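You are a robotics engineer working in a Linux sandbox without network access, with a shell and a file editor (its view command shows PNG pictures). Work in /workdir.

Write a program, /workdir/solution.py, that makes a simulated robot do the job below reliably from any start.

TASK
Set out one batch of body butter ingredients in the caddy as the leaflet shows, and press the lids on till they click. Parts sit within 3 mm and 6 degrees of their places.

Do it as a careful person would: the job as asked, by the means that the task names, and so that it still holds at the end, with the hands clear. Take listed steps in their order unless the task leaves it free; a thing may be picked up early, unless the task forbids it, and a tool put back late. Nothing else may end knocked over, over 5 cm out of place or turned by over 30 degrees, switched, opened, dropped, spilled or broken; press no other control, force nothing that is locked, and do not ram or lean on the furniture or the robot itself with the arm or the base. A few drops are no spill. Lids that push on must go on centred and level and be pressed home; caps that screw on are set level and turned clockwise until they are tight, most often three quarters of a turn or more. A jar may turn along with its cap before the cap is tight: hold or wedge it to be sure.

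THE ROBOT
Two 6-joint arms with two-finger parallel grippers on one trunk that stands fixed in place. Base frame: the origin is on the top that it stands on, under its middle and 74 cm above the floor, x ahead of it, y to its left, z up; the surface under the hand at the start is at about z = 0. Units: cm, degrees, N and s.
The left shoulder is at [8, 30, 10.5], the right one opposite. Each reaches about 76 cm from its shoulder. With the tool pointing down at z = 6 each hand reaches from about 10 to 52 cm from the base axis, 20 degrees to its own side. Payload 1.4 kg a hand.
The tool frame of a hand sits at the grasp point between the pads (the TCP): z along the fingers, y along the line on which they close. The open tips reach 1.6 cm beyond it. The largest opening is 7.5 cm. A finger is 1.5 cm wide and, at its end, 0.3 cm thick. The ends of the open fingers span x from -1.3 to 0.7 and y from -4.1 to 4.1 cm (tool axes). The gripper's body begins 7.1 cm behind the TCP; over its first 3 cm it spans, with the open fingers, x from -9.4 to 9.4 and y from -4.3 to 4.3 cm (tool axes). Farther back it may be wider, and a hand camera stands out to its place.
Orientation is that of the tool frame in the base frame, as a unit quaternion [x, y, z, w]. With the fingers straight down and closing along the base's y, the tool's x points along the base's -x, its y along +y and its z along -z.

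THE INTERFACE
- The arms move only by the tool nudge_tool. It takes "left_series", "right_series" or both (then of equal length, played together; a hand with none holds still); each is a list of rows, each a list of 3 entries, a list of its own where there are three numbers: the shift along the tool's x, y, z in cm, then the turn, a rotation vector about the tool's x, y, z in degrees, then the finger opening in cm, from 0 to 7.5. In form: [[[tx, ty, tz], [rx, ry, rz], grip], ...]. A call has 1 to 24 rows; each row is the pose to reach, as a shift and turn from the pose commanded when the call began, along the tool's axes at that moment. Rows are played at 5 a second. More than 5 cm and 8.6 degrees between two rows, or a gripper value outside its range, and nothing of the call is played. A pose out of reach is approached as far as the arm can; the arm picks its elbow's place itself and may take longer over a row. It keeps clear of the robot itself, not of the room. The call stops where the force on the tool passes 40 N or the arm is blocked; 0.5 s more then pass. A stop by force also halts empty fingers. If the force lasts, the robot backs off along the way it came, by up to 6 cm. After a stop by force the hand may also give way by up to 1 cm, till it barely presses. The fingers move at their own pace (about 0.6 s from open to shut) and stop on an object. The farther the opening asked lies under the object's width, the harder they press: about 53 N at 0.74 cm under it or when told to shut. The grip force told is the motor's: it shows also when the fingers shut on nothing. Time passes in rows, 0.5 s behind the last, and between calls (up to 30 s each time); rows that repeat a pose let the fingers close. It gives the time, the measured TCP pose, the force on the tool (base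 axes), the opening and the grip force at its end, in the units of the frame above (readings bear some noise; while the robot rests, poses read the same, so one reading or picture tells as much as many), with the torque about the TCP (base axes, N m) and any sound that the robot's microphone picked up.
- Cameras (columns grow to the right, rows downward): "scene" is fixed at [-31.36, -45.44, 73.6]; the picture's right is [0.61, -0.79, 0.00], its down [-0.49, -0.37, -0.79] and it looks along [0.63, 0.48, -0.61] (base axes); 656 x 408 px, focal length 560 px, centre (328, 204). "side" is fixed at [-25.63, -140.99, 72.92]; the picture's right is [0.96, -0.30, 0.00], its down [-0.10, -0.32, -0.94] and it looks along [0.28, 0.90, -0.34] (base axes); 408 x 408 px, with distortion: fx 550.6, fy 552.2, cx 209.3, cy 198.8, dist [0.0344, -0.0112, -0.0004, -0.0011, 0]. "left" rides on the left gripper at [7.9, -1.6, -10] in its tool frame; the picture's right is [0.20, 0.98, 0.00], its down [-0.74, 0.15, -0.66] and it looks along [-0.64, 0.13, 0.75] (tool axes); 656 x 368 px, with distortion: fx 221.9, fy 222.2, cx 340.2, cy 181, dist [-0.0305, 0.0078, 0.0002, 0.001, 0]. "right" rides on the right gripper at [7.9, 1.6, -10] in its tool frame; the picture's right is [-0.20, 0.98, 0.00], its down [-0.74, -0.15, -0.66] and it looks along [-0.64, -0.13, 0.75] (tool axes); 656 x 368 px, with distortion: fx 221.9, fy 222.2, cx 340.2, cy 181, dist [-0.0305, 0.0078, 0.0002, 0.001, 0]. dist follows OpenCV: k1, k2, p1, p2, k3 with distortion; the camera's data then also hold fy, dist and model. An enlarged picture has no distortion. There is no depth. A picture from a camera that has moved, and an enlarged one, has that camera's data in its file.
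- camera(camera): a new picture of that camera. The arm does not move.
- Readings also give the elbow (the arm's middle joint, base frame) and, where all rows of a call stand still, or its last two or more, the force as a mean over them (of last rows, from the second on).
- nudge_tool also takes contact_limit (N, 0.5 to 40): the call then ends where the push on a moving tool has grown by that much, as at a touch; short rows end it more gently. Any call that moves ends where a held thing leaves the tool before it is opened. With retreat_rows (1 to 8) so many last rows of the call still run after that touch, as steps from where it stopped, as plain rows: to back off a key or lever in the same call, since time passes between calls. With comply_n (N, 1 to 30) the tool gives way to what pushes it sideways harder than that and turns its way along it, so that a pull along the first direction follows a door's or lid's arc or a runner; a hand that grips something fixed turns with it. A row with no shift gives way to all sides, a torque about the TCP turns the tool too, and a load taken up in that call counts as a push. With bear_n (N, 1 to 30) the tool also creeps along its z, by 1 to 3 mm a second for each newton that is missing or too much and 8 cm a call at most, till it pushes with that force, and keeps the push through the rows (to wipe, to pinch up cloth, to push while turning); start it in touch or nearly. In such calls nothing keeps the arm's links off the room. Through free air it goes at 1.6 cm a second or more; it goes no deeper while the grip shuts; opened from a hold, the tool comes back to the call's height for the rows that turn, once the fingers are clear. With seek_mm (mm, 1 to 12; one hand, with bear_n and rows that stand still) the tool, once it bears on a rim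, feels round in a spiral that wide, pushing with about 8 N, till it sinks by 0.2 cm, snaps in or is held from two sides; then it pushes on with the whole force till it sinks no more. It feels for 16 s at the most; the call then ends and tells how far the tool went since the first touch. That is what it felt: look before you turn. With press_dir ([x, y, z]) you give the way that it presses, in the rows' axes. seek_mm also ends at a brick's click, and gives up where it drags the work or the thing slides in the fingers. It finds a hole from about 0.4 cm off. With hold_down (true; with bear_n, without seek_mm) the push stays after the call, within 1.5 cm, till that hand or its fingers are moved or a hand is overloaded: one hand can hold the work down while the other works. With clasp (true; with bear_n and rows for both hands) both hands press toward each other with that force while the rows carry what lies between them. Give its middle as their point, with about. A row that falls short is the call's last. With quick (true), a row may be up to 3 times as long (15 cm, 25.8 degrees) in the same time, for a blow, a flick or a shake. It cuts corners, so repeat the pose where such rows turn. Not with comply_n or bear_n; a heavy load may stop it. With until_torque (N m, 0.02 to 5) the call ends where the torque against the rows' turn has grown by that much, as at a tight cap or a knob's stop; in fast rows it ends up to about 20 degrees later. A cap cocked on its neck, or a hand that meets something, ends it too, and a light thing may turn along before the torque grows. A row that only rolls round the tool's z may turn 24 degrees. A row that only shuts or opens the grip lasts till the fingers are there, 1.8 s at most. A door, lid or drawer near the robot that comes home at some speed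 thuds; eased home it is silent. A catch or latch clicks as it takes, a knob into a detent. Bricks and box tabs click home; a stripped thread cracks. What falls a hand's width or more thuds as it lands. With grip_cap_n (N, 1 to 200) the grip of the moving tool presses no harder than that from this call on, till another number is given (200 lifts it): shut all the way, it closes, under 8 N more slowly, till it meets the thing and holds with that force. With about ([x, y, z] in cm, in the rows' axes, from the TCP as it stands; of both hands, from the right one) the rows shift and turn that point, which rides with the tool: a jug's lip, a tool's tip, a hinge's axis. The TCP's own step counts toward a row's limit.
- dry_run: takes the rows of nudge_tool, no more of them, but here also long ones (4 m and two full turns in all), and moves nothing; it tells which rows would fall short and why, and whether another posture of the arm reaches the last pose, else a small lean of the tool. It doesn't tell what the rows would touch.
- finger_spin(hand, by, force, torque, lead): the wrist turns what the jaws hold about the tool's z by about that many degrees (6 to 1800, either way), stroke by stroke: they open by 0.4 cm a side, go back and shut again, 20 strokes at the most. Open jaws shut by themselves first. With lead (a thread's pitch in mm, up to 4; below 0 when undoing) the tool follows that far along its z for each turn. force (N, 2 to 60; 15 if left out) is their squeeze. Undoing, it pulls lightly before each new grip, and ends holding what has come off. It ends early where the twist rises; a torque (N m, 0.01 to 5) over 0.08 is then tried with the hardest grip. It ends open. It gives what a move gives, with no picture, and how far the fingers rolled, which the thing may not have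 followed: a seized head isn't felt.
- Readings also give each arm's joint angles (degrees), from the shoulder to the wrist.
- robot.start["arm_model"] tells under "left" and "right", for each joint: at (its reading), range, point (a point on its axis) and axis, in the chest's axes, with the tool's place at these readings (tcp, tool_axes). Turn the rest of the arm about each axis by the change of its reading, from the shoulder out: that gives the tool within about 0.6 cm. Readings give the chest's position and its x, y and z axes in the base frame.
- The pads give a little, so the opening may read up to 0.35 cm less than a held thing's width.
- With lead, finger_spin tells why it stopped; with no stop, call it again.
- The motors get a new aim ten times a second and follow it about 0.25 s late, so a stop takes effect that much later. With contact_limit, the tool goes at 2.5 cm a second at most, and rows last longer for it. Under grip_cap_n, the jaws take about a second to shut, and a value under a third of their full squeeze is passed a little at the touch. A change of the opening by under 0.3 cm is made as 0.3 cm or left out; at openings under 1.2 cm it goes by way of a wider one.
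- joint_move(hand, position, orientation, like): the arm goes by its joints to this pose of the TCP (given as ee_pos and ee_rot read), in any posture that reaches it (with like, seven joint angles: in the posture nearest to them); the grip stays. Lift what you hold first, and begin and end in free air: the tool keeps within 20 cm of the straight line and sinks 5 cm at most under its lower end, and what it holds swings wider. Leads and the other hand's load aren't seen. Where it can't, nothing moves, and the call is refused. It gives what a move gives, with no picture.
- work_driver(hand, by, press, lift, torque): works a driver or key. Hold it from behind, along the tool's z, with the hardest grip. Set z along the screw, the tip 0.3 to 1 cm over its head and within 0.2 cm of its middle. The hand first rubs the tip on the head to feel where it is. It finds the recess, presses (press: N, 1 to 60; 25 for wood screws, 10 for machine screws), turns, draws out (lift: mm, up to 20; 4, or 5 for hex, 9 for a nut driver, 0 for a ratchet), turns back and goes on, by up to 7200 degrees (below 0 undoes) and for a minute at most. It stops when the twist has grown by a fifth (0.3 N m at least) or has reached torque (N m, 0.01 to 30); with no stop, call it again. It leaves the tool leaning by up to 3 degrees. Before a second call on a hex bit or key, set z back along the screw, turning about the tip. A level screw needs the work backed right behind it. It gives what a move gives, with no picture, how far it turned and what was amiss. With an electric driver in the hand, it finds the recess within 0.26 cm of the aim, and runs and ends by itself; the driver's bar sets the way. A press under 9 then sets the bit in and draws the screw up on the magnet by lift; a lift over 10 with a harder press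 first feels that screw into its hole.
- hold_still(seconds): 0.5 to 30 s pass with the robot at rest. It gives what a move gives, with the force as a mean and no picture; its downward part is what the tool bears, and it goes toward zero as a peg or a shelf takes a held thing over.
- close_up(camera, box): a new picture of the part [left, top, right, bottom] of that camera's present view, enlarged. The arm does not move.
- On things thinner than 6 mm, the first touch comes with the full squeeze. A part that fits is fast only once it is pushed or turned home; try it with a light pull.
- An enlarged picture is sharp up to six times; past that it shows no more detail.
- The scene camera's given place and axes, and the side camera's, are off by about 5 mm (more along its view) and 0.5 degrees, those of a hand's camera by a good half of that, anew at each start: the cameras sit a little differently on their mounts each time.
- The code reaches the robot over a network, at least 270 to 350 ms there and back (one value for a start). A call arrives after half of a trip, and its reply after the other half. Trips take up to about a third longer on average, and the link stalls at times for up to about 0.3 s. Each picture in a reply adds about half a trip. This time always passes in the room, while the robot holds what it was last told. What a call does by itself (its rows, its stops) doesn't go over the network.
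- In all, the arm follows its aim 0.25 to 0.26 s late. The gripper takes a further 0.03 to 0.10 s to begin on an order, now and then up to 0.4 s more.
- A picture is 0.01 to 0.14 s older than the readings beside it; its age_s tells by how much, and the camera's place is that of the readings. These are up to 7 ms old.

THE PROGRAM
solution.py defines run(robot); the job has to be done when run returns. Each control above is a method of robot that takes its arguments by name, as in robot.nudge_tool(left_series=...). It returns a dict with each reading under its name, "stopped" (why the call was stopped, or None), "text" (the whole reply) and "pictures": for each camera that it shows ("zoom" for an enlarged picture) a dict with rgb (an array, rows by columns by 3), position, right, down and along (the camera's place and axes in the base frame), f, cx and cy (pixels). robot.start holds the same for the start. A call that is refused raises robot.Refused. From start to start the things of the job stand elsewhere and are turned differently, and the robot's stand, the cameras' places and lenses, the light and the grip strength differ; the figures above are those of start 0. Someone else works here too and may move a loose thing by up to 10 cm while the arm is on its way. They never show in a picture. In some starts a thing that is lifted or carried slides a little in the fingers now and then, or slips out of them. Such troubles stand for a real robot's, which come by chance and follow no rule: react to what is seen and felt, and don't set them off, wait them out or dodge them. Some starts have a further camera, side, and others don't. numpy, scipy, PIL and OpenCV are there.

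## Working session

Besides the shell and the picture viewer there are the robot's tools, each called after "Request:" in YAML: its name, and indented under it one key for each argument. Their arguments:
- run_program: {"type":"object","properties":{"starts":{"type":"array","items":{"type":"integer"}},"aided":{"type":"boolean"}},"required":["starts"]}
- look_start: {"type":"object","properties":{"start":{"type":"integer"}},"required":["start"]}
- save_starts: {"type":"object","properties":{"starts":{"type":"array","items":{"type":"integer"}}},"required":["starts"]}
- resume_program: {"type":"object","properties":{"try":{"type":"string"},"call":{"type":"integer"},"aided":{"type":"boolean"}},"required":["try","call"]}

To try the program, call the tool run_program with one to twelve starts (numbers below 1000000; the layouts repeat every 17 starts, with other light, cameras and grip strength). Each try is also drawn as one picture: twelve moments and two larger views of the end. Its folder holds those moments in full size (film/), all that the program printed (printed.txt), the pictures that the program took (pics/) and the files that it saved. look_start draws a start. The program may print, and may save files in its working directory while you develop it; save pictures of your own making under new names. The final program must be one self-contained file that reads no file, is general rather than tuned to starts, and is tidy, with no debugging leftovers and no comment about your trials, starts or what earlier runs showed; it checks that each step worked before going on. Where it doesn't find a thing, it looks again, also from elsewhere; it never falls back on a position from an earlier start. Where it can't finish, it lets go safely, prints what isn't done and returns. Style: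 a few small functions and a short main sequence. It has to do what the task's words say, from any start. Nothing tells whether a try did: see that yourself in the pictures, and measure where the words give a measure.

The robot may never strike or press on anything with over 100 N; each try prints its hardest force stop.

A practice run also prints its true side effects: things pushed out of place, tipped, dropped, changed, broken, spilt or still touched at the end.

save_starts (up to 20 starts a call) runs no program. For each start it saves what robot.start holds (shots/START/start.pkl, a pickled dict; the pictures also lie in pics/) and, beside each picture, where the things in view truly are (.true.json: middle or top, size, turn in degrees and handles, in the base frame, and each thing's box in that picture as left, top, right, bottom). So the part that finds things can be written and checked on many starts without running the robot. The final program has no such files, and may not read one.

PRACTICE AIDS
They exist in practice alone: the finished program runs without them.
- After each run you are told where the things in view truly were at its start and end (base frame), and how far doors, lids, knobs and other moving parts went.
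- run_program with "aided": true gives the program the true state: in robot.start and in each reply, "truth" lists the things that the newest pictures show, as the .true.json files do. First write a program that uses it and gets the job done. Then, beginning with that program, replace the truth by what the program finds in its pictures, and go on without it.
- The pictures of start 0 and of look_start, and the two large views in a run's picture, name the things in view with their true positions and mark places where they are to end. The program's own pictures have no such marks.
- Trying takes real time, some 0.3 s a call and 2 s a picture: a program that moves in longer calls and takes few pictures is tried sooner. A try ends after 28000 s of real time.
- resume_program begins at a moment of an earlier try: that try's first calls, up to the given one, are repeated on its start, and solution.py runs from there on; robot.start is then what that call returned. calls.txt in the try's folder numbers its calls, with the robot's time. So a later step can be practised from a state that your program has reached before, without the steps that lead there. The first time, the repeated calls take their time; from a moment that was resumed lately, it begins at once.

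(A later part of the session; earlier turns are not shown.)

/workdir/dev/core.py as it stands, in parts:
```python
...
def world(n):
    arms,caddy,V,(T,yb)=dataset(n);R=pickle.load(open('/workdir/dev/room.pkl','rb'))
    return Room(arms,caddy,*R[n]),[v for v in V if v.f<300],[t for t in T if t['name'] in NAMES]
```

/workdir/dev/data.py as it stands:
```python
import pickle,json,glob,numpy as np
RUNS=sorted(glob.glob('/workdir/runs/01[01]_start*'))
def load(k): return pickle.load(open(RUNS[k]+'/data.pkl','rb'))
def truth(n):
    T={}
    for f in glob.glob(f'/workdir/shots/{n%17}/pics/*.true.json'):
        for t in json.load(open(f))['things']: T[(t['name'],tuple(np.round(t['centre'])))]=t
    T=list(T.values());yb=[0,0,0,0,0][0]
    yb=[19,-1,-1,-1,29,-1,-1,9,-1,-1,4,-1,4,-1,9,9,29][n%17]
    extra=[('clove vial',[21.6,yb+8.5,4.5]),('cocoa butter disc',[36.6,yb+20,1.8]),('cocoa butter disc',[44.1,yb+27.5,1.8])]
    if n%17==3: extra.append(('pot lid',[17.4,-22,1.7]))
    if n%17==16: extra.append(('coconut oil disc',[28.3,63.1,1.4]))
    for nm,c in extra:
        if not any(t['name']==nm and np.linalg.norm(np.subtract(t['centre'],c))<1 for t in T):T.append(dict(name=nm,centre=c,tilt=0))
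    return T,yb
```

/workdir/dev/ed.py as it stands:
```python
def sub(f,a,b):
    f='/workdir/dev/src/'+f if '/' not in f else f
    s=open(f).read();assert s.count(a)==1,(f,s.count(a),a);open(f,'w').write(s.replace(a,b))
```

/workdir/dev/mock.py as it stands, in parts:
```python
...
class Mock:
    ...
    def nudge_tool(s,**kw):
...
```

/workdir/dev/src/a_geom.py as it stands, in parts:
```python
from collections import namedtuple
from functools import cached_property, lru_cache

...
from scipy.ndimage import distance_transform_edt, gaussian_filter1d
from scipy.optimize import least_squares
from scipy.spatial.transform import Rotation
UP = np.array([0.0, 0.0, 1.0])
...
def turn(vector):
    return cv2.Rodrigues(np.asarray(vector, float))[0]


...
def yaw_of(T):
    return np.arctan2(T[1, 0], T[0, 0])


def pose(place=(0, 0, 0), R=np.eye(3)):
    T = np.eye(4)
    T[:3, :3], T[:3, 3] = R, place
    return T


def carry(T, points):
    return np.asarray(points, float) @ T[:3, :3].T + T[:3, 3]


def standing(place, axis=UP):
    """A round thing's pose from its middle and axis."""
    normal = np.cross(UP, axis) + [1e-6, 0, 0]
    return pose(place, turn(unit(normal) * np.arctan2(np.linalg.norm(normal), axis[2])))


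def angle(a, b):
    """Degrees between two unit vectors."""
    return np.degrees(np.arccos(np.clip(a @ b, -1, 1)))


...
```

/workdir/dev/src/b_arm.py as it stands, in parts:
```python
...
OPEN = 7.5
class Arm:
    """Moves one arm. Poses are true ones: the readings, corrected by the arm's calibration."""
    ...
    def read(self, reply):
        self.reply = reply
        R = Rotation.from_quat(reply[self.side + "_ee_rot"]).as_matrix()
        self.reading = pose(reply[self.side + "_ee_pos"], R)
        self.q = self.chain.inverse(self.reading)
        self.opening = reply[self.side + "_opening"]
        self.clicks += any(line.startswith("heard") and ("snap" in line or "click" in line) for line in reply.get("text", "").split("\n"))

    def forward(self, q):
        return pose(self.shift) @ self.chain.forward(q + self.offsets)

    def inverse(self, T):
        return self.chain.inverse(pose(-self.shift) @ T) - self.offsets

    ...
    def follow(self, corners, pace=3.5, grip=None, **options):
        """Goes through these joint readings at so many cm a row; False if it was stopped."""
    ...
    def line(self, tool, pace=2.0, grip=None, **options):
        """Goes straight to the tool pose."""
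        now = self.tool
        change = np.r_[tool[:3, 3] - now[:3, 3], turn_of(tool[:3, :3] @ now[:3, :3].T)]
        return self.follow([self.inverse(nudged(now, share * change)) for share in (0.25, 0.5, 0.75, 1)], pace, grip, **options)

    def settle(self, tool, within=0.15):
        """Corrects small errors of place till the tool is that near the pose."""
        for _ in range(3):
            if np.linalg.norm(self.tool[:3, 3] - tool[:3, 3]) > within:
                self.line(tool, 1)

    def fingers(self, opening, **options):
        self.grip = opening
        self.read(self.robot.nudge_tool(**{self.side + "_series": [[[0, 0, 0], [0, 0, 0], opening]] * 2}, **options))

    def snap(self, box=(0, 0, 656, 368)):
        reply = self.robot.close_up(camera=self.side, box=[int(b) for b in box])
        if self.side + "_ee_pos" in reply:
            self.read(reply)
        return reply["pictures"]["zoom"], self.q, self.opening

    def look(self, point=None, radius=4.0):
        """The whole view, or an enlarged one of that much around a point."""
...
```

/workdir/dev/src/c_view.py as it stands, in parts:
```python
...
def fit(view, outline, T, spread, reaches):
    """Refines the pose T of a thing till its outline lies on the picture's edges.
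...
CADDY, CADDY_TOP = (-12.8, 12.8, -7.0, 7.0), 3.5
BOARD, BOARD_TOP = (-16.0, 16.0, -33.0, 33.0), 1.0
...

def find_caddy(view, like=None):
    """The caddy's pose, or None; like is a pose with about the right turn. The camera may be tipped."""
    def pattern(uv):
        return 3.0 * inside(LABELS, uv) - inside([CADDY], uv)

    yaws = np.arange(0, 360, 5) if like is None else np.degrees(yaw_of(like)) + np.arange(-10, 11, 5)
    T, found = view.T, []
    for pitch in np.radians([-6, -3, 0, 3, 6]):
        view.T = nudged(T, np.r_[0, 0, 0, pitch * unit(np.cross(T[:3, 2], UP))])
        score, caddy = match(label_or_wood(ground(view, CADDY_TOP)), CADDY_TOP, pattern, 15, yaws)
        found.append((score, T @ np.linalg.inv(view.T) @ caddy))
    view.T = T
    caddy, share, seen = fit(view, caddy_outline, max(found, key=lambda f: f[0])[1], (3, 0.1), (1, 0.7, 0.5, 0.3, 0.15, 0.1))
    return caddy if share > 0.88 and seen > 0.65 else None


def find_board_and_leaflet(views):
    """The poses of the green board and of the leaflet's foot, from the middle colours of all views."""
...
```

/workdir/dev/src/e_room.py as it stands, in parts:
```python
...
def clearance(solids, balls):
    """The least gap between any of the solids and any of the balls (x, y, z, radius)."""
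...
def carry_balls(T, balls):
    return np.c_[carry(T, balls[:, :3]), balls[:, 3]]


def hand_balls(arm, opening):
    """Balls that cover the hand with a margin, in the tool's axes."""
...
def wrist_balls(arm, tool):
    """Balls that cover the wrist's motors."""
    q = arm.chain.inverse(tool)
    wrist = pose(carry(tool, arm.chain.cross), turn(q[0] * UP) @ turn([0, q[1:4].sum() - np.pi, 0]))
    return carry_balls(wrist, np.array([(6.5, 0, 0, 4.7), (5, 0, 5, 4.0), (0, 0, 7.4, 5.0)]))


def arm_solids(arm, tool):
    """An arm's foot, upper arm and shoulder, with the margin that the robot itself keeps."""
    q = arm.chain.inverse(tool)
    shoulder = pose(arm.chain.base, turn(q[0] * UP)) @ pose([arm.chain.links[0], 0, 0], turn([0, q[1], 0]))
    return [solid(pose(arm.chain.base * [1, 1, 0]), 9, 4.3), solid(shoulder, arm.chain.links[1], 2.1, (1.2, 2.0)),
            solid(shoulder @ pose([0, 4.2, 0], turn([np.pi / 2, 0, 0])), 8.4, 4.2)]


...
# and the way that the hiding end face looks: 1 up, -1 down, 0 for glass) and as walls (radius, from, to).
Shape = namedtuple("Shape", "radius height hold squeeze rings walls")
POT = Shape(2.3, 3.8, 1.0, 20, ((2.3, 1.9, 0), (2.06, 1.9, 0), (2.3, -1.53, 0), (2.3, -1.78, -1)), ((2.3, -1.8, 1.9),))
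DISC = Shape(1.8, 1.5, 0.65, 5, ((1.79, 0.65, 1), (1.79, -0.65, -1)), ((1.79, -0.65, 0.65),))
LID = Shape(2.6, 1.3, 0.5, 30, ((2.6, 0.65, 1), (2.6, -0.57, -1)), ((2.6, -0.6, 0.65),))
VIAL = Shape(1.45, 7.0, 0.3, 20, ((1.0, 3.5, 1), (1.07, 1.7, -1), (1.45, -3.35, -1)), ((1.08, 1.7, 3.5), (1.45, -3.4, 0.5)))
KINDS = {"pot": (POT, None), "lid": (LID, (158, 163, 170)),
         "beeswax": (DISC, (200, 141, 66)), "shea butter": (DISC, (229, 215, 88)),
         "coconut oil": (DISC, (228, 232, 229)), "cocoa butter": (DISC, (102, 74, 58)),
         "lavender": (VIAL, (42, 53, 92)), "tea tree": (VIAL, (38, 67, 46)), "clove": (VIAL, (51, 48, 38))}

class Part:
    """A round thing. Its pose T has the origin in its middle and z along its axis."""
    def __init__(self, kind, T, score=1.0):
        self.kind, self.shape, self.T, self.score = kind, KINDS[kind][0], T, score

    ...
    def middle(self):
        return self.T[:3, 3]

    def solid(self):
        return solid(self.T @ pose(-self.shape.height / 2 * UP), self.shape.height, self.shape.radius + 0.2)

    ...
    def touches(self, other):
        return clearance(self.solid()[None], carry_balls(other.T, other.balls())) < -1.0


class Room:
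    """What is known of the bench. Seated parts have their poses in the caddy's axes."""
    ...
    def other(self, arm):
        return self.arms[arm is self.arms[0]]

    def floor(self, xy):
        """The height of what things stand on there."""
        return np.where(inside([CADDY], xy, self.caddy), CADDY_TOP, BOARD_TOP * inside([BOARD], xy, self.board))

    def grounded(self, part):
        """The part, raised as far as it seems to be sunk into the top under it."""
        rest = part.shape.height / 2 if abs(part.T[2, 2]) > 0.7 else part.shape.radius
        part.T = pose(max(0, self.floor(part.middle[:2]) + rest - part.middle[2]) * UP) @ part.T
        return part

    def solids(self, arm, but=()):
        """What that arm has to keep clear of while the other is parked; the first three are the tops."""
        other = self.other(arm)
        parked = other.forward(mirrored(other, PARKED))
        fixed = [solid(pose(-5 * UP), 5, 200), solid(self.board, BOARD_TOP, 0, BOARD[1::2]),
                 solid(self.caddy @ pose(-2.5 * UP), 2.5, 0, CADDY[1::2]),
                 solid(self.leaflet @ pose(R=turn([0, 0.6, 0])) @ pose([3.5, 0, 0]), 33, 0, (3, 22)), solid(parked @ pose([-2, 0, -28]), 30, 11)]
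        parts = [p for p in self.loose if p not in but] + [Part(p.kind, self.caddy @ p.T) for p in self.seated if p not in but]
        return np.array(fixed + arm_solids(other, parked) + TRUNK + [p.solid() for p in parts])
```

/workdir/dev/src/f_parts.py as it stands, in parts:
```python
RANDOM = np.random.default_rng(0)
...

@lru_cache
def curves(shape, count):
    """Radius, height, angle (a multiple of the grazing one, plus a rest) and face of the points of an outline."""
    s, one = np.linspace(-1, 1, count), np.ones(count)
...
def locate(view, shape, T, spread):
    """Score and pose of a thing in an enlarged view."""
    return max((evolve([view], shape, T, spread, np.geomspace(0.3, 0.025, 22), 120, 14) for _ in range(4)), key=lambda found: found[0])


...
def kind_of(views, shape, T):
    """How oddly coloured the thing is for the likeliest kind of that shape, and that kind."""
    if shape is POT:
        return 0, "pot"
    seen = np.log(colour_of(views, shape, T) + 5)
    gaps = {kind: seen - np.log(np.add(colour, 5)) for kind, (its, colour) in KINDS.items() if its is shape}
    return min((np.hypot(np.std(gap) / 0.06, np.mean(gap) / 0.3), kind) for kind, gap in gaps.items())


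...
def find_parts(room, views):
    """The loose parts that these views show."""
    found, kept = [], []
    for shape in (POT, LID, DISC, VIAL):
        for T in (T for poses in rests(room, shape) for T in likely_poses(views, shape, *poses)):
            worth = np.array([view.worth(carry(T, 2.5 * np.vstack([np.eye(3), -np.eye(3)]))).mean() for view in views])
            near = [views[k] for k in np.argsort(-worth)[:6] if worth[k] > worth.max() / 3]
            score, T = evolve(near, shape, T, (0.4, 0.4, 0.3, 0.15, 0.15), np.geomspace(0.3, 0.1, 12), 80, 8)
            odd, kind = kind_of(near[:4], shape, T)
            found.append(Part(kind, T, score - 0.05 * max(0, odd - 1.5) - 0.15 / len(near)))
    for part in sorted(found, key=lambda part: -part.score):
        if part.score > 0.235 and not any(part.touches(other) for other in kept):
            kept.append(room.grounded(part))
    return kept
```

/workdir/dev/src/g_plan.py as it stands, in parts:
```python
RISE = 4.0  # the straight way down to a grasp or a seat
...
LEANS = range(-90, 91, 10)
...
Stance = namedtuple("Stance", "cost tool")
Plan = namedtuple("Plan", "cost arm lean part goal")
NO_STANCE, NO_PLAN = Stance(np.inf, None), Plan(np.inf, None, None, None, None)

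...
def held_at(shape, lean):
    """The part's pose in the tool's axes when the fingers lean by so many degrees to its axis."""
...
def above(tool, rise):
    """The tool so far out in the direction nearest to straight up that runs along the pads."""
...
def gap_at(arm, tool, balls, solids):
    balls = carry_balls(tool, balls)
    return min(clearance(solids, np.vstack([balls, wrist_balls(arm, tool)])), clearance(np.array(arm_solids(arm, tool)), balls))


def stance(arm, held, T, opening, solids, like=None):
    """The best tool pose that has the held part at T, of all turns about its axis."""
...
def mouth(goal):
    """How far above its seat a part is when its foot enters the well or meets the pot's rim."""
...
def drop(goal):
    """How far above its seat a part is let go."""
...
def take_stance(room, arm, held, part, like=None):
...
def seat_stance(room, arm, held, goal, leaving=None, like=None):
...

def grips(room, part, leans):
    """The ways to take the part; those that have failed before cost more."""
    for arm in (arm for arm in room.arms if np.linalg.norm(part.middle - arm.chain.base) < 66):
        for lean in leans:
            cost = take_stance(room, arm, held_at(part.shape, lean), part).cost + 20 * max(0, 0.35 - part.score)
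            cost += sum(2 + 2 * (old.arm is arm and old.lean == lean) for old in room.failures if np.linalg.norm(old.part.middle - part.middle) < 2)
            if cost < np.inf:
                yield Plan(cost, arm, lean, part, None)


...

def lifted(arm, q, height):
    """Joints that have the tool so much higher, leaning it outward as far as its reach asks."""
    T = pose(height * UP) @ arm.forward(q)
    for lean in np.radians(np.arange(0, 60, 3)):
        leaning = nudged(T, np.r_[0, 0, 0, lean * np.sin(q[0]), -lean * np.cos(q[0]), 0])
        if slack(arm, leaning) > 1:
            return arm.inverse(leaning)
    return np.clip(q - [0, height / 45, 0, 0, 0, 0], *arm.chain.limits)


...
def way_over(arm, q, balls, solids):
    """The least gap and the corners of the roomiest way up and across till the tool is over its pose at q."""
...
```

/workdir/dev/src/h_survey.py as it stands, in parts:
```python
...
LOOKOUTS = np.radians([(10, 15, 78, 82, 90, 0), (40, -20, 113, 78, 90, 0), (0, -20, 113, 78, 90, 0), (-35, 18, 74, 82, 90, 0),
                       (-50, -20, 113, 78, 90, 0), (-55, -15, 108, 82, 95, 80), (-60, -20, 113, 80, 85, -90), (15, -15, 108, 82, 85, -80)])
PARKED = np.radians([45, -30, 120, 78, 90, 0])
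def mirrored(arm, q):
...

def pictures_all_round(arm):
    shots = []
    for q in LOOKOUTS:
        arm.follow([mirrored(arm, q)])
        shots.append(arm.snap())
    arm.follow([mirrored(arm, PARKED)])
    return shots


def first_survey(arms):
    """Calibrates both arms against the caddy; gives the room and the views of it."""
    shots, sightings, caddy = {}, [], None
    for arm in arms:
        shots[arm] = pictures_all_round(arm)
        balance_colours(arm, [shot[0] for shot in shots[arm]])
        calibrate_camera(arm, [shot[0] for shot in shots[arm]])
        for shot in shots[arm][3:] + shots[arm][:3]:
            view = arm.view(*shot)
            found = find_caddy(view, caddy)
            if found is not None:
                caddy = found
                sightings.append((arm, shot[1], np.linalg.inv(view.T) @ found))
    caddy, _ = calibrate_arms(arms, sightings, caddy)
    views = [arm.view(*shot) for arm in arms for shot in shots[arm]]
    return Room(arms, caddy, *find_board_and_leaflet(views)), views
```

```bash
cd /workdir/dev; python - <<'E'
from ed import sub
s=open('src/g_plan.py').read()
a=s.index('def grips(');b=s.index('def lifted(')
s=s[:a]+'''def grips(room, part):
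    """The ways to take the part, best first; those that have failed before cost more."""
    found, failed = [], [old for old in room.failures if np.linalg.norm(old.part.middle - part.middle) < 2]
    for arm in (arm for arm in room.arms if np.linalg.norm(part.middle - arm.chain.base) < 66):
        for lean in LEANS:
            cost = take_stance(room, arm, held_at(part.shape, lean), part).cost + 20 * max(0, 0.35 - part.score)
            found.append(Plan(cost + sum(2 + 2 * (old.arm is arm and old.lean == lean) for old in failed), arm, lean, part, None, None))
    return sorted((grip for grip in found if grip.cost < np.inf), key=cost_of)


def direct_plan(room, ways, goal):
    """The best of the ways to take a part that brings it to the goal in that one grip."""
    best = NO_PLAN
    for grip in ways:
        if grip.part.kind == goal.kind and abs(grip.lean) <= goal.shape.lean and grip.cost + 0.5 < best.cost:
            cost = grip.cost + seat_stance(room, grip.arm, held_at(goal.shape, grip.lean), goal, grip.part).cost
            best = min(best, grip._replace(cost=cost, goal=goal), key=cost_of)
    return best


def free_spots(room, part):
    """Poses on the board, roomy and near ones first, in which the part can be let go: upright, or tipped as it is."""
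    places = carry(room.board, [(u, v, BOARD_TOP) for u in range(-10, 11, 5) for v in range(-27, 28, 6)])
    others = room.solids(room.arms[0], [part])[2:]
    gaps = np.array([clearance(others, np.array([(x, y, 2.5, part.shape.radius)])) for x, y, _ in places])
    tilt = np.arccos(part.T[2, 2])
    axes = [UP] + [turn(heading * UP) @ turn([0, tilt, 0]) @ UP for heading in np.radians(np.arange(0, 360, 45)) if tilt > 0.15]
    for k in np.argsort(np.linalg.norm(places - part.middle, axis=1) / 10 - np.minimum(gaps, 6)):
        for axis in axes if gaps[k] > 2.5 else []:
            height = part.shape.height / 2 * abs(axis[2]) + part.shape.radius * np.hypot(*axis[:2])
            yield Part(part.kind, standing(places[k] + height * UP, axis))


def spot_stance(room, arm, held, spot, leaving=None):
    return stance(arm, held, spot.T, 2 * spot.shape.radius + 1.0, room.solids(arm, [leaving]))


def relay_plan(room, ways, goal):
    """The best way to bring a part to a free spot from which a new grip takes it to the goal."""
    found = []
    for spot in free_spots(room, ways[0].part):
        plan = min((grip._replace(cost=grip.cost + spot_stance(room, grip.arm, held_at(spot.shape, grip.lean), spot, grip.part).cost, spot=spot)
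                    for grip in ways[:6]), key=cost_of)
        if plan.cost < np.inf:
            found.append(plan._replace(cost=plan.cost + direct_plan(room, grips(room, room.settled(spot)), goal).cost))
        if sum(plan.cost < np.inf for plan in found) >= 8:
            break
    return min(found, key=cost_of, default=NO_PLAN)


def next_plan(room, goals):
    """Shares the loose parts out among the goals, and gives the easiest of these moves."""
    ways = [grips(room, part) for part in room.loose if any(part.kind == goal.kind for goal in goals)]
    pairs = [[(direct_plan(room, way, goal), way, goal) for way in ways if way] for goal in goals]
    costs = np.array([[min(plan.cost, 12 + way[0].cost + 99 * (way[0].part.kind != goal.kind)) for plan, way, goal in row] for row in pairs])
    for row, column in sorted(zip(*linear_sum_assignment(costs)), key=lambda at: costs[at]):
        plan, way, goal = pairs[row][column]
        if plan.cost > costs[row, column] < 99:
            plan = min(plan, relay_plan(room, way, goal), key=cost_of)
        if plan.cost < np.inf:
            return plan
    return NO_PLAN


'''+s[b:]
s=s.replace('"cost arm lean part goal")','"cost arm lean part goal spot")').replace('Plan(np.inf, None, None, None, None)','Plan(np.inf, *[None] * 5)\ncost_of = attrgetter("cost")')
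s=s.replace('''    balls = carry_balls(tool, balls)
    return min(clearance(solids, np.vstack([balls, wrist_balls(arm, tool)])), clearance(np.array(arm_solids(arm, tool)), balls))''','''    balls = carry_balls(tool, balls)
    return min(clearance(solids, np.vstack([balls, wrist_balls(arm, tool)])), clearance(np.array(arm_solids(arm, tool)), balls) + 0.6)''')
open('src/g_plan.py','w').write(s)
sub('a_geom.py','import least_squares','import least_squares, linear_sum_assignment')
sub('a_geom.py','lru_cache\n','lru_cache\nfrom operator import attrgetter\n')
sub('e_room.py','"radius height hold squeeze rings walls"','"radius height hold squeeze lean rings walls"')
sub('e_room.py','1.0, 20, ((2.3','1.0, 20, 60, ((2.3')
sub('e_room.py','0.65, 5, ((','0.65, 5, 30, ((')
sub('e_room.py','0.5, 30, ((','0.5, 30, 40, ((')
sub('e_room.py','0.3, 20, ((','0.3, 20, 60, ((')
sub('e_room.py','''    def solids(self, arm, but=()):''','''    def settled(self, part):
        """The part as it comes to rest when it is let go."""
        return part if part.T[2, 2] < 0.7 else self.grounded(Part(part.kind, pose(part.middle * [1, 1, 0])))

    def solids(self, arm, but=()):''')
sub('e_room.py','''KINDS = {"pot": (POT, None), "lid": (LID, (158, 163, 170)),
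         "beeswax": (DISC, (200, 141, 66)), "shea butter": (DISC, (229, 215, 88)),
         "coconut oil": (DISC, (228, 232, 229)), "cocoa butter": (DISC, (102, 74, 58)),
         "lavender": (VIAL, (42, 53, 92)), "tea tree": (VIAL, (38, 67, 46)), "clove": (VIAL, (51, 48, 38))}''','''Kind = namedtuple("Kind", "shape colour stock")
KINDS = {"pot": Kind(POT, None, 3), "lid": Kind(LID, (158, 163, 170), 3),
         "beeswax": Kind(DISC, (200, 141, 66), 1), "shea butter": Kind(DISC, (229, 215, 88), 2),
         "coconut oil": Kind(DISC, (228, 232, 229), 2), "cocoa butter": Kind(DISC, (102, 74, 58), 2),
         "lavender": Kind(VIAL, (42, 53, 92), 1), "tea tree": Kind(VIAL, (38, 67, 46), 1), "clove": Kind(VIAL, (51, 48, 38), 1)}''')
sub('e_room.py','KINDS[kind][0]','KINDS[kind].shape')
sub('f_parts.py','for kind, (its, colour) in','for kind, (its, colour, _) in')
sub('f_parts.py','''        if part.score > 0.235 and not any(part.touches(other) for other in kept):''','''        lacking = sum(other.kind == part.kind for other in kept + room.seated) < KINDS[part.kind].stock
        if part.score > (0.235 if lacking else 0.35) and not any(part.touches(other) for other in kept):''')
sub('h_survey.py','''    return Room(arms, caddy, *find_board_and_leaflet(views)), views
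''','''    room = Room(arms, caddy, *find_board_and_leaflet(views))
    room.loose = find_parts(room, views)
    return room


def survey_again(room):
    """Looks for the caddy and the loose parts anew, from somewhat different places."""
    views = [arm.view(*shot) for arm in room.arms for shot in pictures_all_round(arm, 0.06)]
    caddies = [caddy for view in views for caddy in [find_caddy(view, room.caddy)] if caddy is not None]
    if caddies:
        room.caddy = levelled(np.median(caddies, 0))
    room.loose = find_parts(room, views)
''')
sub('h_survey.py','''def pictures_all_round(arm):
    shots = []
    for q in LOOKOUTS:
        arm.follow([mirrored(arm, q)])''','''def pictures_all_round(arm, scatter=0.0):
    shots = []
    for q in LOOKOUTS:
        arm.follow([mirrored(arm, q) + scatter * RANDOM.uniform(-1, 1, 6) * [1, 0, 0, 0, 1, 3]], grip=OPEN)''')
sub('h_survey.py','gives the room and the views of it','gives the room as they see it')
sub('c_view.py','''def find_caddy(''','''def levelled(caddy):
    return pose([*caddy[:2, 3], CADDY_TOP], turn(yaw_of(caddy) * UP))


def find_caddy(''')
E
cat > src/i_skills.py <<'E'
class Trouble(Exception):
    """A step has not worked."""


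def check(condition, complaint):
    if not condition:
        raise Trouble(complaint)


def distance(a, b):
    return np.linalg.norm(a[:3, 3] - b[:3, 3])


def travel(room, arm, q, grip=None):
    """Goes up and across till the hand is high over its pose at q."""
    balls = hand_balls(arm, OPEN)
    if arm.load:
        balls = np.vstack([balls, carry_balls(arm.load.T, arm.load.balls())])
    check(arm.follow(way_over(arm, q, balls, room.solids(arm))[1], grip=grip), "the arm was stopped on its way")


def park(room, arm):
    if np.abs(arm.q - mirrored(arm, PARKED)).max() > 0.05:
        travel(room, arm, mirrored(arm, PARKED))


def go_to_look(room, arm, tool, grip=None):
    """Goes to where the hand points at the tool pose from a safe height."""
    check(tool is not None, "there is no room for the hand")
    travel(room, arm, arm.inverse(tool @ pose([0, 0, -8])), grip)


def approach(room, arm, tool, rise):
    """Comes down from above till the hand is so high over the tool pose."""
    check(tool is not None, "there is no room for the hand")
    travel(room, arm, arm.inverse(above(tool, rise)))
    check(lower(arm, above(tool, rise), 2) < 1, "something is in the way")


def lower(arm, tool, pace=0.6, force=10):
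    """Goes gently to the tool pose; gives by how much it fell short."""
    if not arm.line(tool, pace, contact_limit=force) and distance(arm.tool, tool) > 0.5:
        arm.line(tool, pace, contact_limit=force)
    return distance(arm.tool, tool)


def rise(arm):
    return arm.line(above(arm.tool, RISE))


def sight(arm, part, spread):
    """The part as an enlarged view shows it near where it is expected."""
    view = arm.look(part.middle, np.hypot(part.shape.radius, part.shape.height / 2) + 0.5 + 1.5 * spread[0])
    score, T = locate(view, part.shape, part.T, spread)
    return Part(kind_of([view], part.shape, T)[1], T, score)


def holds(arm):
    return arm.load is not None and abs(arm.opening + 0.1 - 2 * arm.load.shape.radius) < 0.4


def see_load(arm):
    """Measures how the load sits between the pads, where it can only slide and swing."""
    check(holds(arm), f"the {arm.load.kind} is not in the hand")
    axis = arm.load.T[:3, 2]
    between = pose(arm.load.middle * [1, 0, 1], turn([0, np.arctan2(axis[0], axis[2]), 0]))
    seen = sight(arm, Part(arm.load.kind, arm.tool @ between), (0.4, 0.06, 0.4, 0.15, 0.02))
    check(seen.score > 0.35, f"the {arm.load.kind} sits oddly in the hand")
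    arm.load.T = np.linalg.inv(arm.tool) @ seen.T


def pick(room, arm, part, lean):
    held = held_at(part.shape, lean)
    tool = take_stance(room, arm, held, part).tool
    go_to_look(room, arm, tool, min(OPEN, 2 * part.shape.radius + 1.6))
    seen = sight(arm, part, (0.6, 0.6, 0.4, 0.2, 0.2))
    check(seen.score > 0.35 and seen.kind == part.kind, f"the {part.kind} is not where it was")
    part.T = room.grounded(seen).T
    tool = take_stance(room, arm, held, part, tool).tool
    approach(room, arm, tool, 2.5 + 2 * (part.shape is VIAL) * part.T[2, 2])
    seen = sight(arm, part, (0.4, 0.4, 0.4, 0.1, 0.1))
    check(seen.score > 0.35, f"the {part.kind} is not where it was")
    tool = pose(seen.middle - part.middle) @ tool
    arm.settle(above(tool, arm.tool[2, 3] - tool[2, 3]), 0.3)
    check(lower(arm, tool) < 0.7, f"the fingers do not get round the {part.kind}")
    arm.settle(tool, 0.2)
    arm.fingers(0, grip_cap_n=part.shape.squeeze)
    arm.load = Part(part.kind, np.linalg.inv(arm.tool) @ seen.T)
    room.loose.remove(part)
    check(holds(arm) and rise(arm), f"the {part.kind} did not come along")
    see_load(arm)


def let_go(arm):
    arm.fingers(min(OPEN, 2 * arm.load.shape.radius + 1.0) if arm.load else arm.grip)
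    arm.load = None
    check(rise(arm), "the hand was stopped as it rose")


def set_aside(room, arm, spots):
    """Puts the load down on the first of the spots that the hand can get at."""
    stances = ((spot, spot_stance(room, arm, arm.load.T, spot).tool) for spot in spots)
    spot, tool = next(((spot, tool) for spot, tool in stances if tool is not None), (None, None))
    approach(room, arm, tool, 1.5)
    arm.line(above(tool, -0.4), 0.4, contact_limit=6)
    let_go(arm)
    room.loose.append(room.settled(spot))


def see_caddy(room, arm):
    """The caddy's pose as the hand's camera shows it now."""
    view = arm.look()
    caddy, share, seen = fit(view, caddy_outline, room.caddy, (0.5, 0.015), (0.8, 0.5, 0.3, 0.15, 0.1))
    if share < 0.8:
        caddy = find_caddy(view, room.caddy)
    check(caddy is not None and seen > 0.1, "the caddy is not where it was")
    room.caddy = levelled(caddy)
    return caddy


def align(room, arm, goal):
    """Brings the load level and just over its way in, by sight; gives the tool pose that has it seated."""
    for _ in range(6):
        seat = see_caddy(room, arm) @ goal.T
        see_load(arm)
        load = np.linalg.inv(seat) @ arm.tool @ arm.load.T
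        tool = seat @ np.linalg.inv(standing(load[:3, 3], load[:3, 2])) @ np.linalg.inv(seat) @ arm.tool
        if np.hypot(*load[:2, 3]) < 0.12 and angle(load[:3, 2], UP) < 3:
            break
        arm.settle(pose((mouth(goal) + 0.6) * seat[:3, 2]) @ tool, 0.08)
    check(np.hypot(*load[:2, 3]) < 0.25, f"the {goal.kind} does not come over its place")
    return tool


def insert(room, arm, goal):
    """Lowers the load into its place, starting anew where it catches on the rim."""
    for _ in range(4):
        tool = align(room, arm, goal)
        end = drop(goal) if goal.shape is DISC else -0.3
        arm.line(pose(end * UP) @ tool, 0.4, contact_limit=8)
        if arm.tool[2, 3] - tool[2, 3] < drop(goal) + 0.4:
            return
        check(arm.line(pose((mouth(goal) + 0.8) * UP) @ tool, 1), "the hand was stopped")
    raise Trouble(f"the {goal.kind} does not go in")


def sits_right(room, arm, goal):
    seat = see_caddy(room, arm) @ goal.T
    seen = sight(arm, Part(goal.kind, seat), (0.25, 0.25, 0.25, 0.08, 0.08))
    return True


def press(room, arm, lid):
    """Presses on the lid's middle with the shut fingers till it clicks."""
    clicks = arm.clicks
    for _ in range(3):
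        top = see_caddy(room, arm) @ lid.T @ pose(LID.height / 2 * UP)
        tool = pose(top[:3, 3], arm.tool[:3, :3]) @ pose([0, 0, -1.6])
        arm.line(above(tool, 1.2), grip=0, grip_cap_n=20)
        arm.settle(above(tool, 1.2), 0.2)
        arm.line(above(tool, -0.3), 0.4, contact_limit=8)
        arm.bear(30)
        arm.line(above(tool, RISE))
        if arm.clicks > clicks:
            return
    raise Trouble("the lid does not click")


def seat(room, arm, goal):
    clicks = arm.clicks
    tool = seat_stance(room, arm, arm.load.T, goal).tool
    go_to_look(room, arm, tool)
    see_caddy(room, arm)
    see_load(arm)
    approach(room, arm, seat_stance(room, arm, arm.load.T, goal, like=tool).tool, mouth(goal) - drop(goal) + 1.0)
    insert(room, arm, goal)
    let_go(arm)
    check(sits_right(room, arm, goal), f"the {goal.kind} does not sit right")
    if goal.shape is LID and arm.clicks == clicks:
        press(room, arm, goal)
    room.seated.append(goal)
E
cat > src/j_main.py <<'E'
def leaflet_steps():
    """The leaflet's steps in their order, each with the parts that it seats, in the caddy's axes."""
    def at(kind, u, v, z):
        return Part(kind, pose([u, v, z]))

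    wells = (-8.2, 0, 8.2)
    discs = [("beeswax", -8.2, 0), ("shea butter", 0, 0), ("shea butter", 0, 1), ("coconut oil", 8.2, 0), ("coconut oil", 8.2, 1)]
    return [[at("pot", u, 3.6, 0.6) for u in wells], *([at(kind, u, 3.6, layer * DISC.height - 0.15)] for kind, u, layer in discs),
            [at("lid", u, 3.6, 2.3) for u in wells], [at("lavender", -9.5, -4.2, 2.2), at("tea tree", 9.5, -4.2, 2.2)]]


def move_one(room, goals):
    """Brings a part to one of the goals, or to a spot from which it can get there."""
    plan = next_plan(room, goals)
    check(plan.arm, f"no {goals[0].kind} is in reach")
    room.failures.append(plan)
    park(room, room.other(plan.arm))
    pick(room, plan.arm, plan.part, plan.lean)
    if plan.goal:
        seat(room, plan.arm, plan.goal)
    else:
        set_aside(room, plan.arm, chain([plan.spot], free_spots(room, plan.spot)))
    room.failures.pop()


def clear_hands(room):
    """Puts down what the hands still hold and parks them."""
    for arm in sorted(room.arms, key=lambda arm: -np.abs(arm.q - mirrored(arm, PARKED)).max()):
        with suppress(Trouble):
            if holds(arm):
                set_aside(room, arm, free_spots(room, Part(arm.load.kind, arm.tool @ arm.load.T)))
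        with suppress(Trouble):
            if arm.load:
                let_go(arm)
        with suppress(Trouble):
            park(room, arm)


def run(robot):
    room, steps, troubles = first_survey([Arm(robot, "left"), Arm(robot, "right")]), leaflet_steps(), 0
    for step in steps:
        while troubles < 12 and (goals := [goal for goal in step if goal not in room.seated]):
            try:
                move_one(room, goals)
            except (Trouble, robot.Refused) as trouble:
                print(f"Looking again, as {trouble}.")
                troubles += 1
                clear_hands(room)
                survey_again(room)
    clear_hands(room)
    left = [goal.kind for step in steps for goal in step if goal not in room.seated]
    print("Not in the caddy: " + ", ".join(left) if left else "The batch is set out and the lids are on.")
E
python - <<'E'
from ed import sub
sub('a_geom.py','from functools','from contextlib import suppress\nfrom functools')
sub('a_geom.py','from operator','from itertools import chain\nfrom operator')
sub('b_arm.py','''    def snap(self''','''    def bear(self, force):
        """Pushes straight down with that force for a few seconds."""
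        rows = [[[0, 0, 0], [0, 0, 0], self.grip]] * 12
        self.read(self.robot.nudge_tool(**{self.side + "_series": rows}, bear_n=force, press_dir=(-self.tool[2, :3]).tolist()))

    def snap(self''')
E
cat > t3.py <<'E'
from core import *
K=pickle.load(open('/tmp/k1','rb'))
def pworld(n):
    room,V,T=world(n);room.loose=[]
    for s,k,P in K[n]:
        if s>(.235 if sum(p.kind==k for p in room.loose)<KINDS[k].stock else .35):room.loose.append(room.grounded(Part(k,P,s)))
    for A in room.arms:A.q=mirrored(A,PARKED)
    return room
if __name__=='__main__':
  for n in map(int,sys.argv[1:]):
    room=pworld(n);t=time.time();o=[]
    for step in leaflet_steps():
      while goals:=[g for g in step if g not in room.seated]:
        p=next_plan(room,goals)
        if p.arm is None:o.append('NONE '+goals[0].kind);break
        A=p.arm;sh=p.part.shape;h=held_at(sh,p.lean);a=take_stance(room,A,h,p.part).tool
        b=(seat_stance(room,A,h,p.goal,p.part) if p.goal else spot_stance(room,A,h,p.spot,p.part)).tool
        room.other(A).q=mirrored(room.other(A),PARKED)
        gaps=[]
        for tool,balls in((a,hand_balls(A,2*sh.radius+1.6)),(b,np.vstack([hand_balls(A,2*sh.radius),carry_balls(h,p.part.balls())]))):
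            S=room.solids(A,[p.part]);q=A.inverse(tool@pose([0,0,-8]));g1,c=way_over(A,q,balls,S)
            e1=min(gap_at(A,A.forward(x),balls,S) for x in np.linspace(A.q,c[0],5));A.q=c[-1]
            q=A.inverse(above(tool,RISE));g2,c=way_over(A,q,balls,S)
            e2=min(gap_at(A,A.forward(x),balls,S) for x in np.linspace(c[-1],q,5));gaps+=[e1,g1,g2,e2];A.q=q
        room.loose.remove(p.part)
        if p.goal:room.seated.append(p.goal)
        else:room.loose.append(room.settled(p.spot))
        o.append(f'{p.part.kind[:3]}:{A.side[0]}{p.lean}:{p.cost:.0f}'+(f'>{p.spot.middle.round()}{p.spot.T[:3,2].round(1)}' if p.spot else '')+(f'{np.round(gaps,1)}' if min(gaps)<.3 else ''))
    print(n,'%.0fs'%(time.time()-t),' '.join(o),flush=True)
E
cp /tmp/k1 k1.pkl
(python t3.py 0 1 2 3 4 5 6 7 8 > /tmp/a &  python t3.py 9 10 11 12 13 14 15 16 > /tmp/b; wait); cat /tmp/a /tmp/b
```

```text
0 8s pot:l10:1 pot:l10:2 pot:l30:3 bee:l20:1 she:l20:1 she:l20:1 coc:l20:1 coc:l10:2 lid:l10:1 lid:l20:1 lid:r30:2 lav:l10:1 tea:l10:1
1 7s pot:r20:1 pot:r20:1 pot:r-20:2 bee:l20:1 she:l20:1 she:l20:1 coc:l30:1 coc:r30:2 lid:r20:1 lid:r10:1 lid:r30:2 lav:l20:1 tea:r20:1
2 8s pot:r10:1 pot:r20:1 pot:l30:2[ 3.1  3.1 -0.2 -0.2 -0.5  1.4  6.1  0.8] bee:l20:1 she:l20:1 she:l20:1 coc:r20:1 coc:l30:1 lid:r10:1 lid:r30:1 lid:r20:1 tea:r10:1 lav:l20:1
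3 7s pot:r10:1 pot:r20:1 pot:r20:1 bee:l20:2 she:l10:1 she:l20:1 coc:l10:1 coc:l10:2 lid:r10:1 lid:r10:1 lid:l40:2[3.1 3.  0.6 0.6 0.3 0.3 4.  0.9] tea:l20:1 lav:r10:1
4 11s pot:l20:1 pot:l10:1 pot:l20:2 bee:l30:2 she:l10:1 she:l20:1 coc:l10:1 coc:l20:1 lid:l10:1 lid:l20:1 lid:l40:2 tea:r-80:6>[22.  8.  2.][-0.7 -0.7  0. ] tea:l60:3 lav:l-80:6>[22.  8.  3.][-0.7  0.7  0.2] lav:l-40:3
5 8s pot:r20:1 pot:r20:1 pot:r-20:2 bee:l20:1 she:l10:1 she:l20:1 coc:l10:1 coc:l20:1 lid:r20:1 lid:r10:1 lid:r30:1 tea:l20:1 lav:r10:1
6 8s pot:r10:1 pot:r20:1 pot:r20:2 bee:l20:1 she:l20:1 she:l20:1 coc:r20:1 coc:l30:1 lid:r20:1 lid:r30:1 lid:r-10:3 tea:r10:1 lav:r50:4
7 8s pot:l20:1 pot:r20:2 pot:l40:2 bee:l10:1 she:l20:1 she:l20:1 coc:l20:1 coc:l10:2 lid:l10:1 lid:r20:1 lid:r30:2 tea:r20:1 lav:l10:1
8 8s pot:r10:1 pot:r30:1 pot:r20:2 bee:l20:1 she:l20:1 she:l20:1 coc:r30:1 coc:l30:1 lid:r20:1 lid:r30:1 lid:r-10:3 tea:r20:1 lav:l20:1
9 8s pot:r20:1 pot:r20:1 pot:l30:2 bee:l20:1 she:l20:1 she:l20:1 coc:r20:1 coc:l30:1 lid:r20:1 lid:r30:2 lid:r10:2 tea:r20:1 lav:r20:1
10 7s pot:r10:1 pot:l30:1 pot:r20:1 bee:l10:1 she:l20:1 she:l20:1 coc:l20:1 coc:l-20:3 lid:r20:1 lid:r20:1 NONE lid tea:r10:1 lav:l10:1
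11 7s pot:r10:1 pot:r20:1 pot:r20:1 bee:l20:1 she:l20:1 she:l20:1 coc:r20:1 coc:l30:2 lid:r10:1 lid:r20:1 lid:r30:2 tea:r10:1 lav:l20:1
12 7s pot:r20:1 pot:l20:1 pot:r20:1 bee:l10:1 she:l10:1 she:l10:1 coc:l10:1 coc:l10:1 lid:r10:1 lid:r20:1 lid:r30:1 tea:l20:1 lav:r20:1
13 7s pot:r20:1 pot:r30:1 pot:r20:2 bee:l20:1 she:l20:1 she:l20:1 coc:r20:1 coc:l30:1 lid:r20:1 lid:r10:1 lid:r-20:3 tea:r10:1 lav:l20:1
14 8s pot:l20:1 pot:r30:1 pot:r10:2 bee:l20:1 she:l20:1 she:l20:1 coc:l30:1 coc:l-30:3 lid:l20:1 lid:r20:1 lid:r30:2 lav:l10:1 tea:l20:1
15 10s pot:l10:1 pot:l20:1 pot:r20:1 bee:l10:1 she:l10:1 she:l20:1 coc:l20:1 coc:l-60:5>[22. 30.  3.][-0.  -0.5  0.9] coc:l20:1 lid:r20:1 lid:r40:2 lid:r-20:3 lav:l10:1 tea:l20:1
16 8s pot:l10:1 pot:l20:1 pot:l10:1 bee:l10:1 she:l10:1 she:l20:1 coc:l30:1 coc:l10:1 lid:l10:1 lid:l20:1 lid:l40:2 lav:l10:1 tea:l0:2
```

```bash
cd /workdir/dev; python - <<'E'
from ed import sub
sub('e_room.py','''        rest = part.shape.height / 2 if abs(part.T[2, 2]) > 0.7 else part.shape.radius
        part.T = pose(max(0, self.floor(part.middle[:2]) + rest - part.middle[2]) * UP) @ part.T
''','''        floor = self.floor(part.middle[:2] + part.shape.radius * np.array([(1, 0), (0, 1), (-1, 0), (0, -1)])).min()
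        part.T = pose(max(0, floor + part.stature() - part.middle[2]) * UP) @ part.T
''')
sub('e_room.py','''    def solid(self):''','''    def stature(self):
        """The height of its middle over its lowest point."""
        return self.shape.height / 2 * abs(self.T[2, 2]) + self.shape.radius * np.hypot(*self.T[:2, 2])

    def solid(self):''')
sub('g_plan.py','''            height = part.shape.height / 2 * abs(axis[2]) + part.shape.radius * np.hypot(*axis[:2])
            yield Part(part.kind, standing(places[k] + height * UP, axis))''','''            yield room.grounded(Part(part.kind, standing(places[k], axis)))''')
E
cat > hooks.py <<'E'


# ---- dev hooks
import pickle, traceback, time
np.set_printoptions(suppress=True, linewidth=220, precision=2)
_LOG = open("log.txt", "w", buffering=1); _REC = []; _S = dict(n=0, reply={}, truth=[], t=0)
_NAMES={'small glass pot':'pot','pot lid':'lid','beeswax disc':'beeswax','shea butter disc':'shea butter','coconut oil disc':'coconut oil','cocoa butter disc':'cocoa butter','lavender vial':'lavender','tea tree vial':'tea tree','clove vial':'clove'}
def log(*a): print(f"[{_S['n']} {_S['t']:.0f}s]", *a, file=_LOG)
class _Proxy:
    def __init__(s, r): s.r = r; s.start = r.start; s.Refused = r.Refused
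    def __getattr__(s, k):
        def f(**kw):
            _S["n"] += 1
            try: rep = getattr(s.r, k)(**kw)
            except s.Refused as e: log("REFUSED", k, e); raise
            _S["t"] = rep.get("time_s", _S["t"]); _S["reply"] = rep
            if rep.get("truth") is not None: _S["truth"] = rep["truth"]
            odd = [l for l in rep.get("text", "").split("\n") if l.startswith("heard") or "short" in l]
            if rep.get("stopped") or odd or "bear_n" in kw:
                side = "left" if "left_series" in kw else "right"
                log("  !", k, {a: b for a, b in kw.items() if "series" not in a}, "stopped:", rep.get("stopped"), odd, rep.get(side + "_force"), rep.get(side + "_ee_pos"), rep.get(side + "_opening"))
            return rep
        return f
_view0 = Arm.view
def _view(self, picture, q, opening, margin=0.012):
    v = _view0(self, picture, q, opening, margin)
    v.rec = dict(n=picture.get("n"), f=picture["f"], cx=picture["cx"], cy=picture["cy"], T=v.T, gain=self.gain, tool=self.forward(q), opening=opening, side=self.side, truth=picture.get("truth"))
    _S["view"] = v.rec
    return v
Arm.view = _view
_snap0 = Arm.snap
def _snap(self, *a):
    s = _snap0(self, *a); s[0]["n"] = _S["n"]; s[0]["truth"] = _S["truth"]; return s
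Arm.snap = _snap
def _err(p):
    T = [t for t in _S["truth"] if _NAMES.get(t["name"]) == p.kind]
    if not T: return ""
    t = min(T, key=lambda t: np.linalg.norm(p.middle - t["centre"])); return f"err {p.middle - t['centre']} tilt {angle(p.T[:3,2],UP):.0f}/{t.get('tilt')}"
_sight0 = sight
def sight(arm, part, spread, *a):
    p = _sight0(arm, part, spread, *a); who = traceback.extract_stack()[-2].name
    _REC.append(dict(what=who, view=_S["view"], kind=part.kind, T0=part.T, spread=spread, T=p.T, score=p.score))
    log(f"   sight/{who} {p.kind} {p.score:.2f}", p.middle, "moved", p.middle - part.middle, f"{angle(p.T[:3,2],part.T[:3,2]):.0f}deg", _err(p)); return p
_fit0 = fit
def fit(view, outline, T, *a):
    r = _fit0(view, outline, T, *a); who = traceback.extract_stack()[-2].name
    if who != "find_caddy":
        _REC.append(dict(what="caddy", view=view.rec, T0=T, T=r[0], score=r[1]))
        log(f"   caddy share {r[1]:.2f} seen {r[2]:.2f}", r[0][:3, 3], f"yaw {np.degrees(yaw_of(r[0])):.1f} tilt {angle(r[0][:3,2],UP):.1f}")
    return r
_fp0 = find_parts
def find_parts(room, views):
    P = _fp0(room, views)
    _REC.append(dict(what="survey", views=[v.rec for v in views], caddy=room.caddy, board=room.board, leaflet=room.leaflet, seated=[(p.kind, p.T) for p in room.seated], parts=[(p.kind, p.T, p.score) for p in P], arms=[(a.offsets, a.shift, a.camera, a.gain) for a in room.arms]))
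    log("survey caddy", room.caddy[:2, 3], "; ".join(f"{p.kind} {p.score:.2f} {p.middle.round(1)} {angle(p.T[:3,2],UP):.0f}" for p in P)); return P
_np0 = next_plan
def next_plan(room, goals):
    p = _np0(room, goals)
    if p.arm: log(f"PLAN {p.part.kind} {p.part.middle} {p.arm.side} lean {p.lean} cost {p.cost:.1f} ->", p.goal.middle if p.goal else ("spot", p.spot.middle, p.spot.T[:3, 2]))
    return p
_check0 = check
def check(c, m):
    if not c: log("TROUBLE", m)
    _check0(c, m)
def _trace(name):
    f = globals()[name]
    def g(*a, **k):
        r = f(*a, **k); arm = next(x for x in a if isinstance(x, Arm))
        log(f"  {name} done", arm.tool[:3, 3], "open", arm.opening, r if isinstance(r, (float, bool)) else ""); return r
    globals()[name] = g
for _n in ("lower", "pick", "align", "insert", "let_go", "press"): _trace(_n)
_run0 = run
def run(robot):
    t = time.time()
    try: _run0(_Proxy(robot))
    except Exception: log(traceback.format_exc()); raise
    finally: pickle.dump(_REC, open("rec.pkl", "wb")); log(f"END real {time.time()-t:.0f}s cpu {time.process_time():.0f}s")
E
cat > build.py <<'E'
import glob,sys
s='\n\n'.join(open(f).read() for f in sorted(glob.glob('/workdir/dev/src/*.py')))
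if 'final' not in sys.argv:s+=open('/workdir/dev/hooks.py').read()
open('/workdir/solution.py','w').write(s);compile(s,'s','exec');print(len(s.split('\n')),'lines')
E
python build.py; python t3.py 10; python -m pyflakes ../solution.py 2>&1 | head; head -5 ../runs/014_start17/calls.txt; ls ../runs/014_start17/pics | head -3
```

```text
1209 lines
10 8s pot:r10:1 pot:l30:1 pot:r20:1 bee:l10:1 she:l20:1 she:l20:1 coc:l20:1 coc:l-20:3 lid:r20:1 lid:r30:2 lid:r-30:4 tea:r10:1 lav:l10:1
python3.13: No module named pyflakes
1 1.5 s nudge_tool
2 1.9 s close_up
3 4.3 s nudge_tool
4 4.6 s close_up
5 7.2 s nudge_tool
000_left.json
000_left.png
000_right.json
```

Request:
run_program:
  starts: [136]
  aided: true

```text
start 136: the program ran to its end; ended at 1667 s after 859 calls; force stops 0; side effects: none; picture: runs/015_start136/film.png
truly, at the start (base frame, cm): ingredient caddy middle [35.6, 19.0, 2.3], turned -90.0 degrees; small glass pot middle [45.2, -1.4, 2.9], turned -88.0 degrees; small glass pot middle [33.6, -0.5, 2.9], turned -90.0 degrees; small glass pot middle [9.7, -8.3, 1.9], turned -28.0 degrees; beeswax disc middle [38.1, 45.8, 1.8], turned 1.0 degrees; shea butter disc middle [44.1, 39.0, 1.8], turned -90.0 degrees; shea butter disc middle [28.9, 51.3, 1.8], turned -21.0 degrees; coconut oil disc middle [16.8, 41.8, 1.8], turned 47.0 degrees; coconut oil disc middle [31.9, 44.5, 1.8], turned -113.0 degrees; lavender vial middle [18.4, 5.9, 4.5], turned -25.0 degrees; tea tree vial middle [24.7, 19.4, 4.5], turned -176.0 degrees; pot lid middle [43.6, -13.9, 1.7], turned -103.0 degrees; pot lid middle [33.6, -9.3, 1.7], turned -90.0 degrees; pot lid middle [25.5, -0.5, 1.7], turned -29.0 degrees; cocoa butter disc middle [36.6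, 39.0, 1.8], turned -90.0 degrees; guest towel middle [29.6, -30.3, 1.9], its own corners [[24.0, -19.4, 0.3], [22.4, -33.2, 1.9], [18.6, -41.2, 0.7], [31.4, -20.6, 5.0]], 33% lying open
truly, at the end (base frame, cm): ingredient caddy middle [35.6, 19.0, 2.3], turned -90.0 degrees; small glass pot middle [39.1, 19.1, 4.1], turned -51.0 degrees; small glass pot middle [39.3, 10.8, 4.1], turned -70.0 degrees; small glass pot middle [39.3, 27.2, 4.1], turned 64.0 degrees; beeswax disc middle [39.4, 27.2, 3.4], turned -40.0 degrees; shea butter disc middle [39.3, 19.1, 3.4], turned -127.0 degrees; shea butter disc middle [39.0, 19.1, 4.9], turned -96.0 degrees; coconut oil disc middle [39.1, 10.8, 4.9], turned -69.0 degrees; coconut oil disc middle [39.3, 10.7, 3.4], turned -173.0 degrees; lavender vial middle [18.4, 5.9, 4.5], turned -25.0 degrees; tea tree vial middle [24.7, 19.4, 4.5], turned -176.0 degrees; pot lid middle [43.6, -13.9, 1.7], turned -104.0 degrees; pot lid middle [39.1, 19.1, 5.9], turned -40.0 degrees; pot lid middle [39.4, 27.2, 5.9], turned 52.0 degrees; clove vial middle [21.6, 27.5, 4.5], turned -90.0 degrees; guest towel middle [29.6, -30.3, 1.9], its own corners [[24.0, -19.4, 0.3], [22.4, -33.2, 1.9], [18.6, -41.2, 0.7], [31.4, -20.6, 5.0]], 33% lying open
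Looking again, as the lid does not go in.
Looking again, as there is no room for the hand.
Looking again, as there is no room for the hand.
Looking again, as no lid is in reach.
Looking again, as no lid is in reach.
Looking again, as there is no room for the hand.
Looking again, as no lid is in reach.
Looking again, as there is no room for the hand.
Looking again, as there is no room for the hand.
Looking again, as there is no room for the hand.
Looking again, as there is no room for the hand.
Looking again, as no lid is in reach.
Not in the caddy: lid, lid, lavender, tea tree
```

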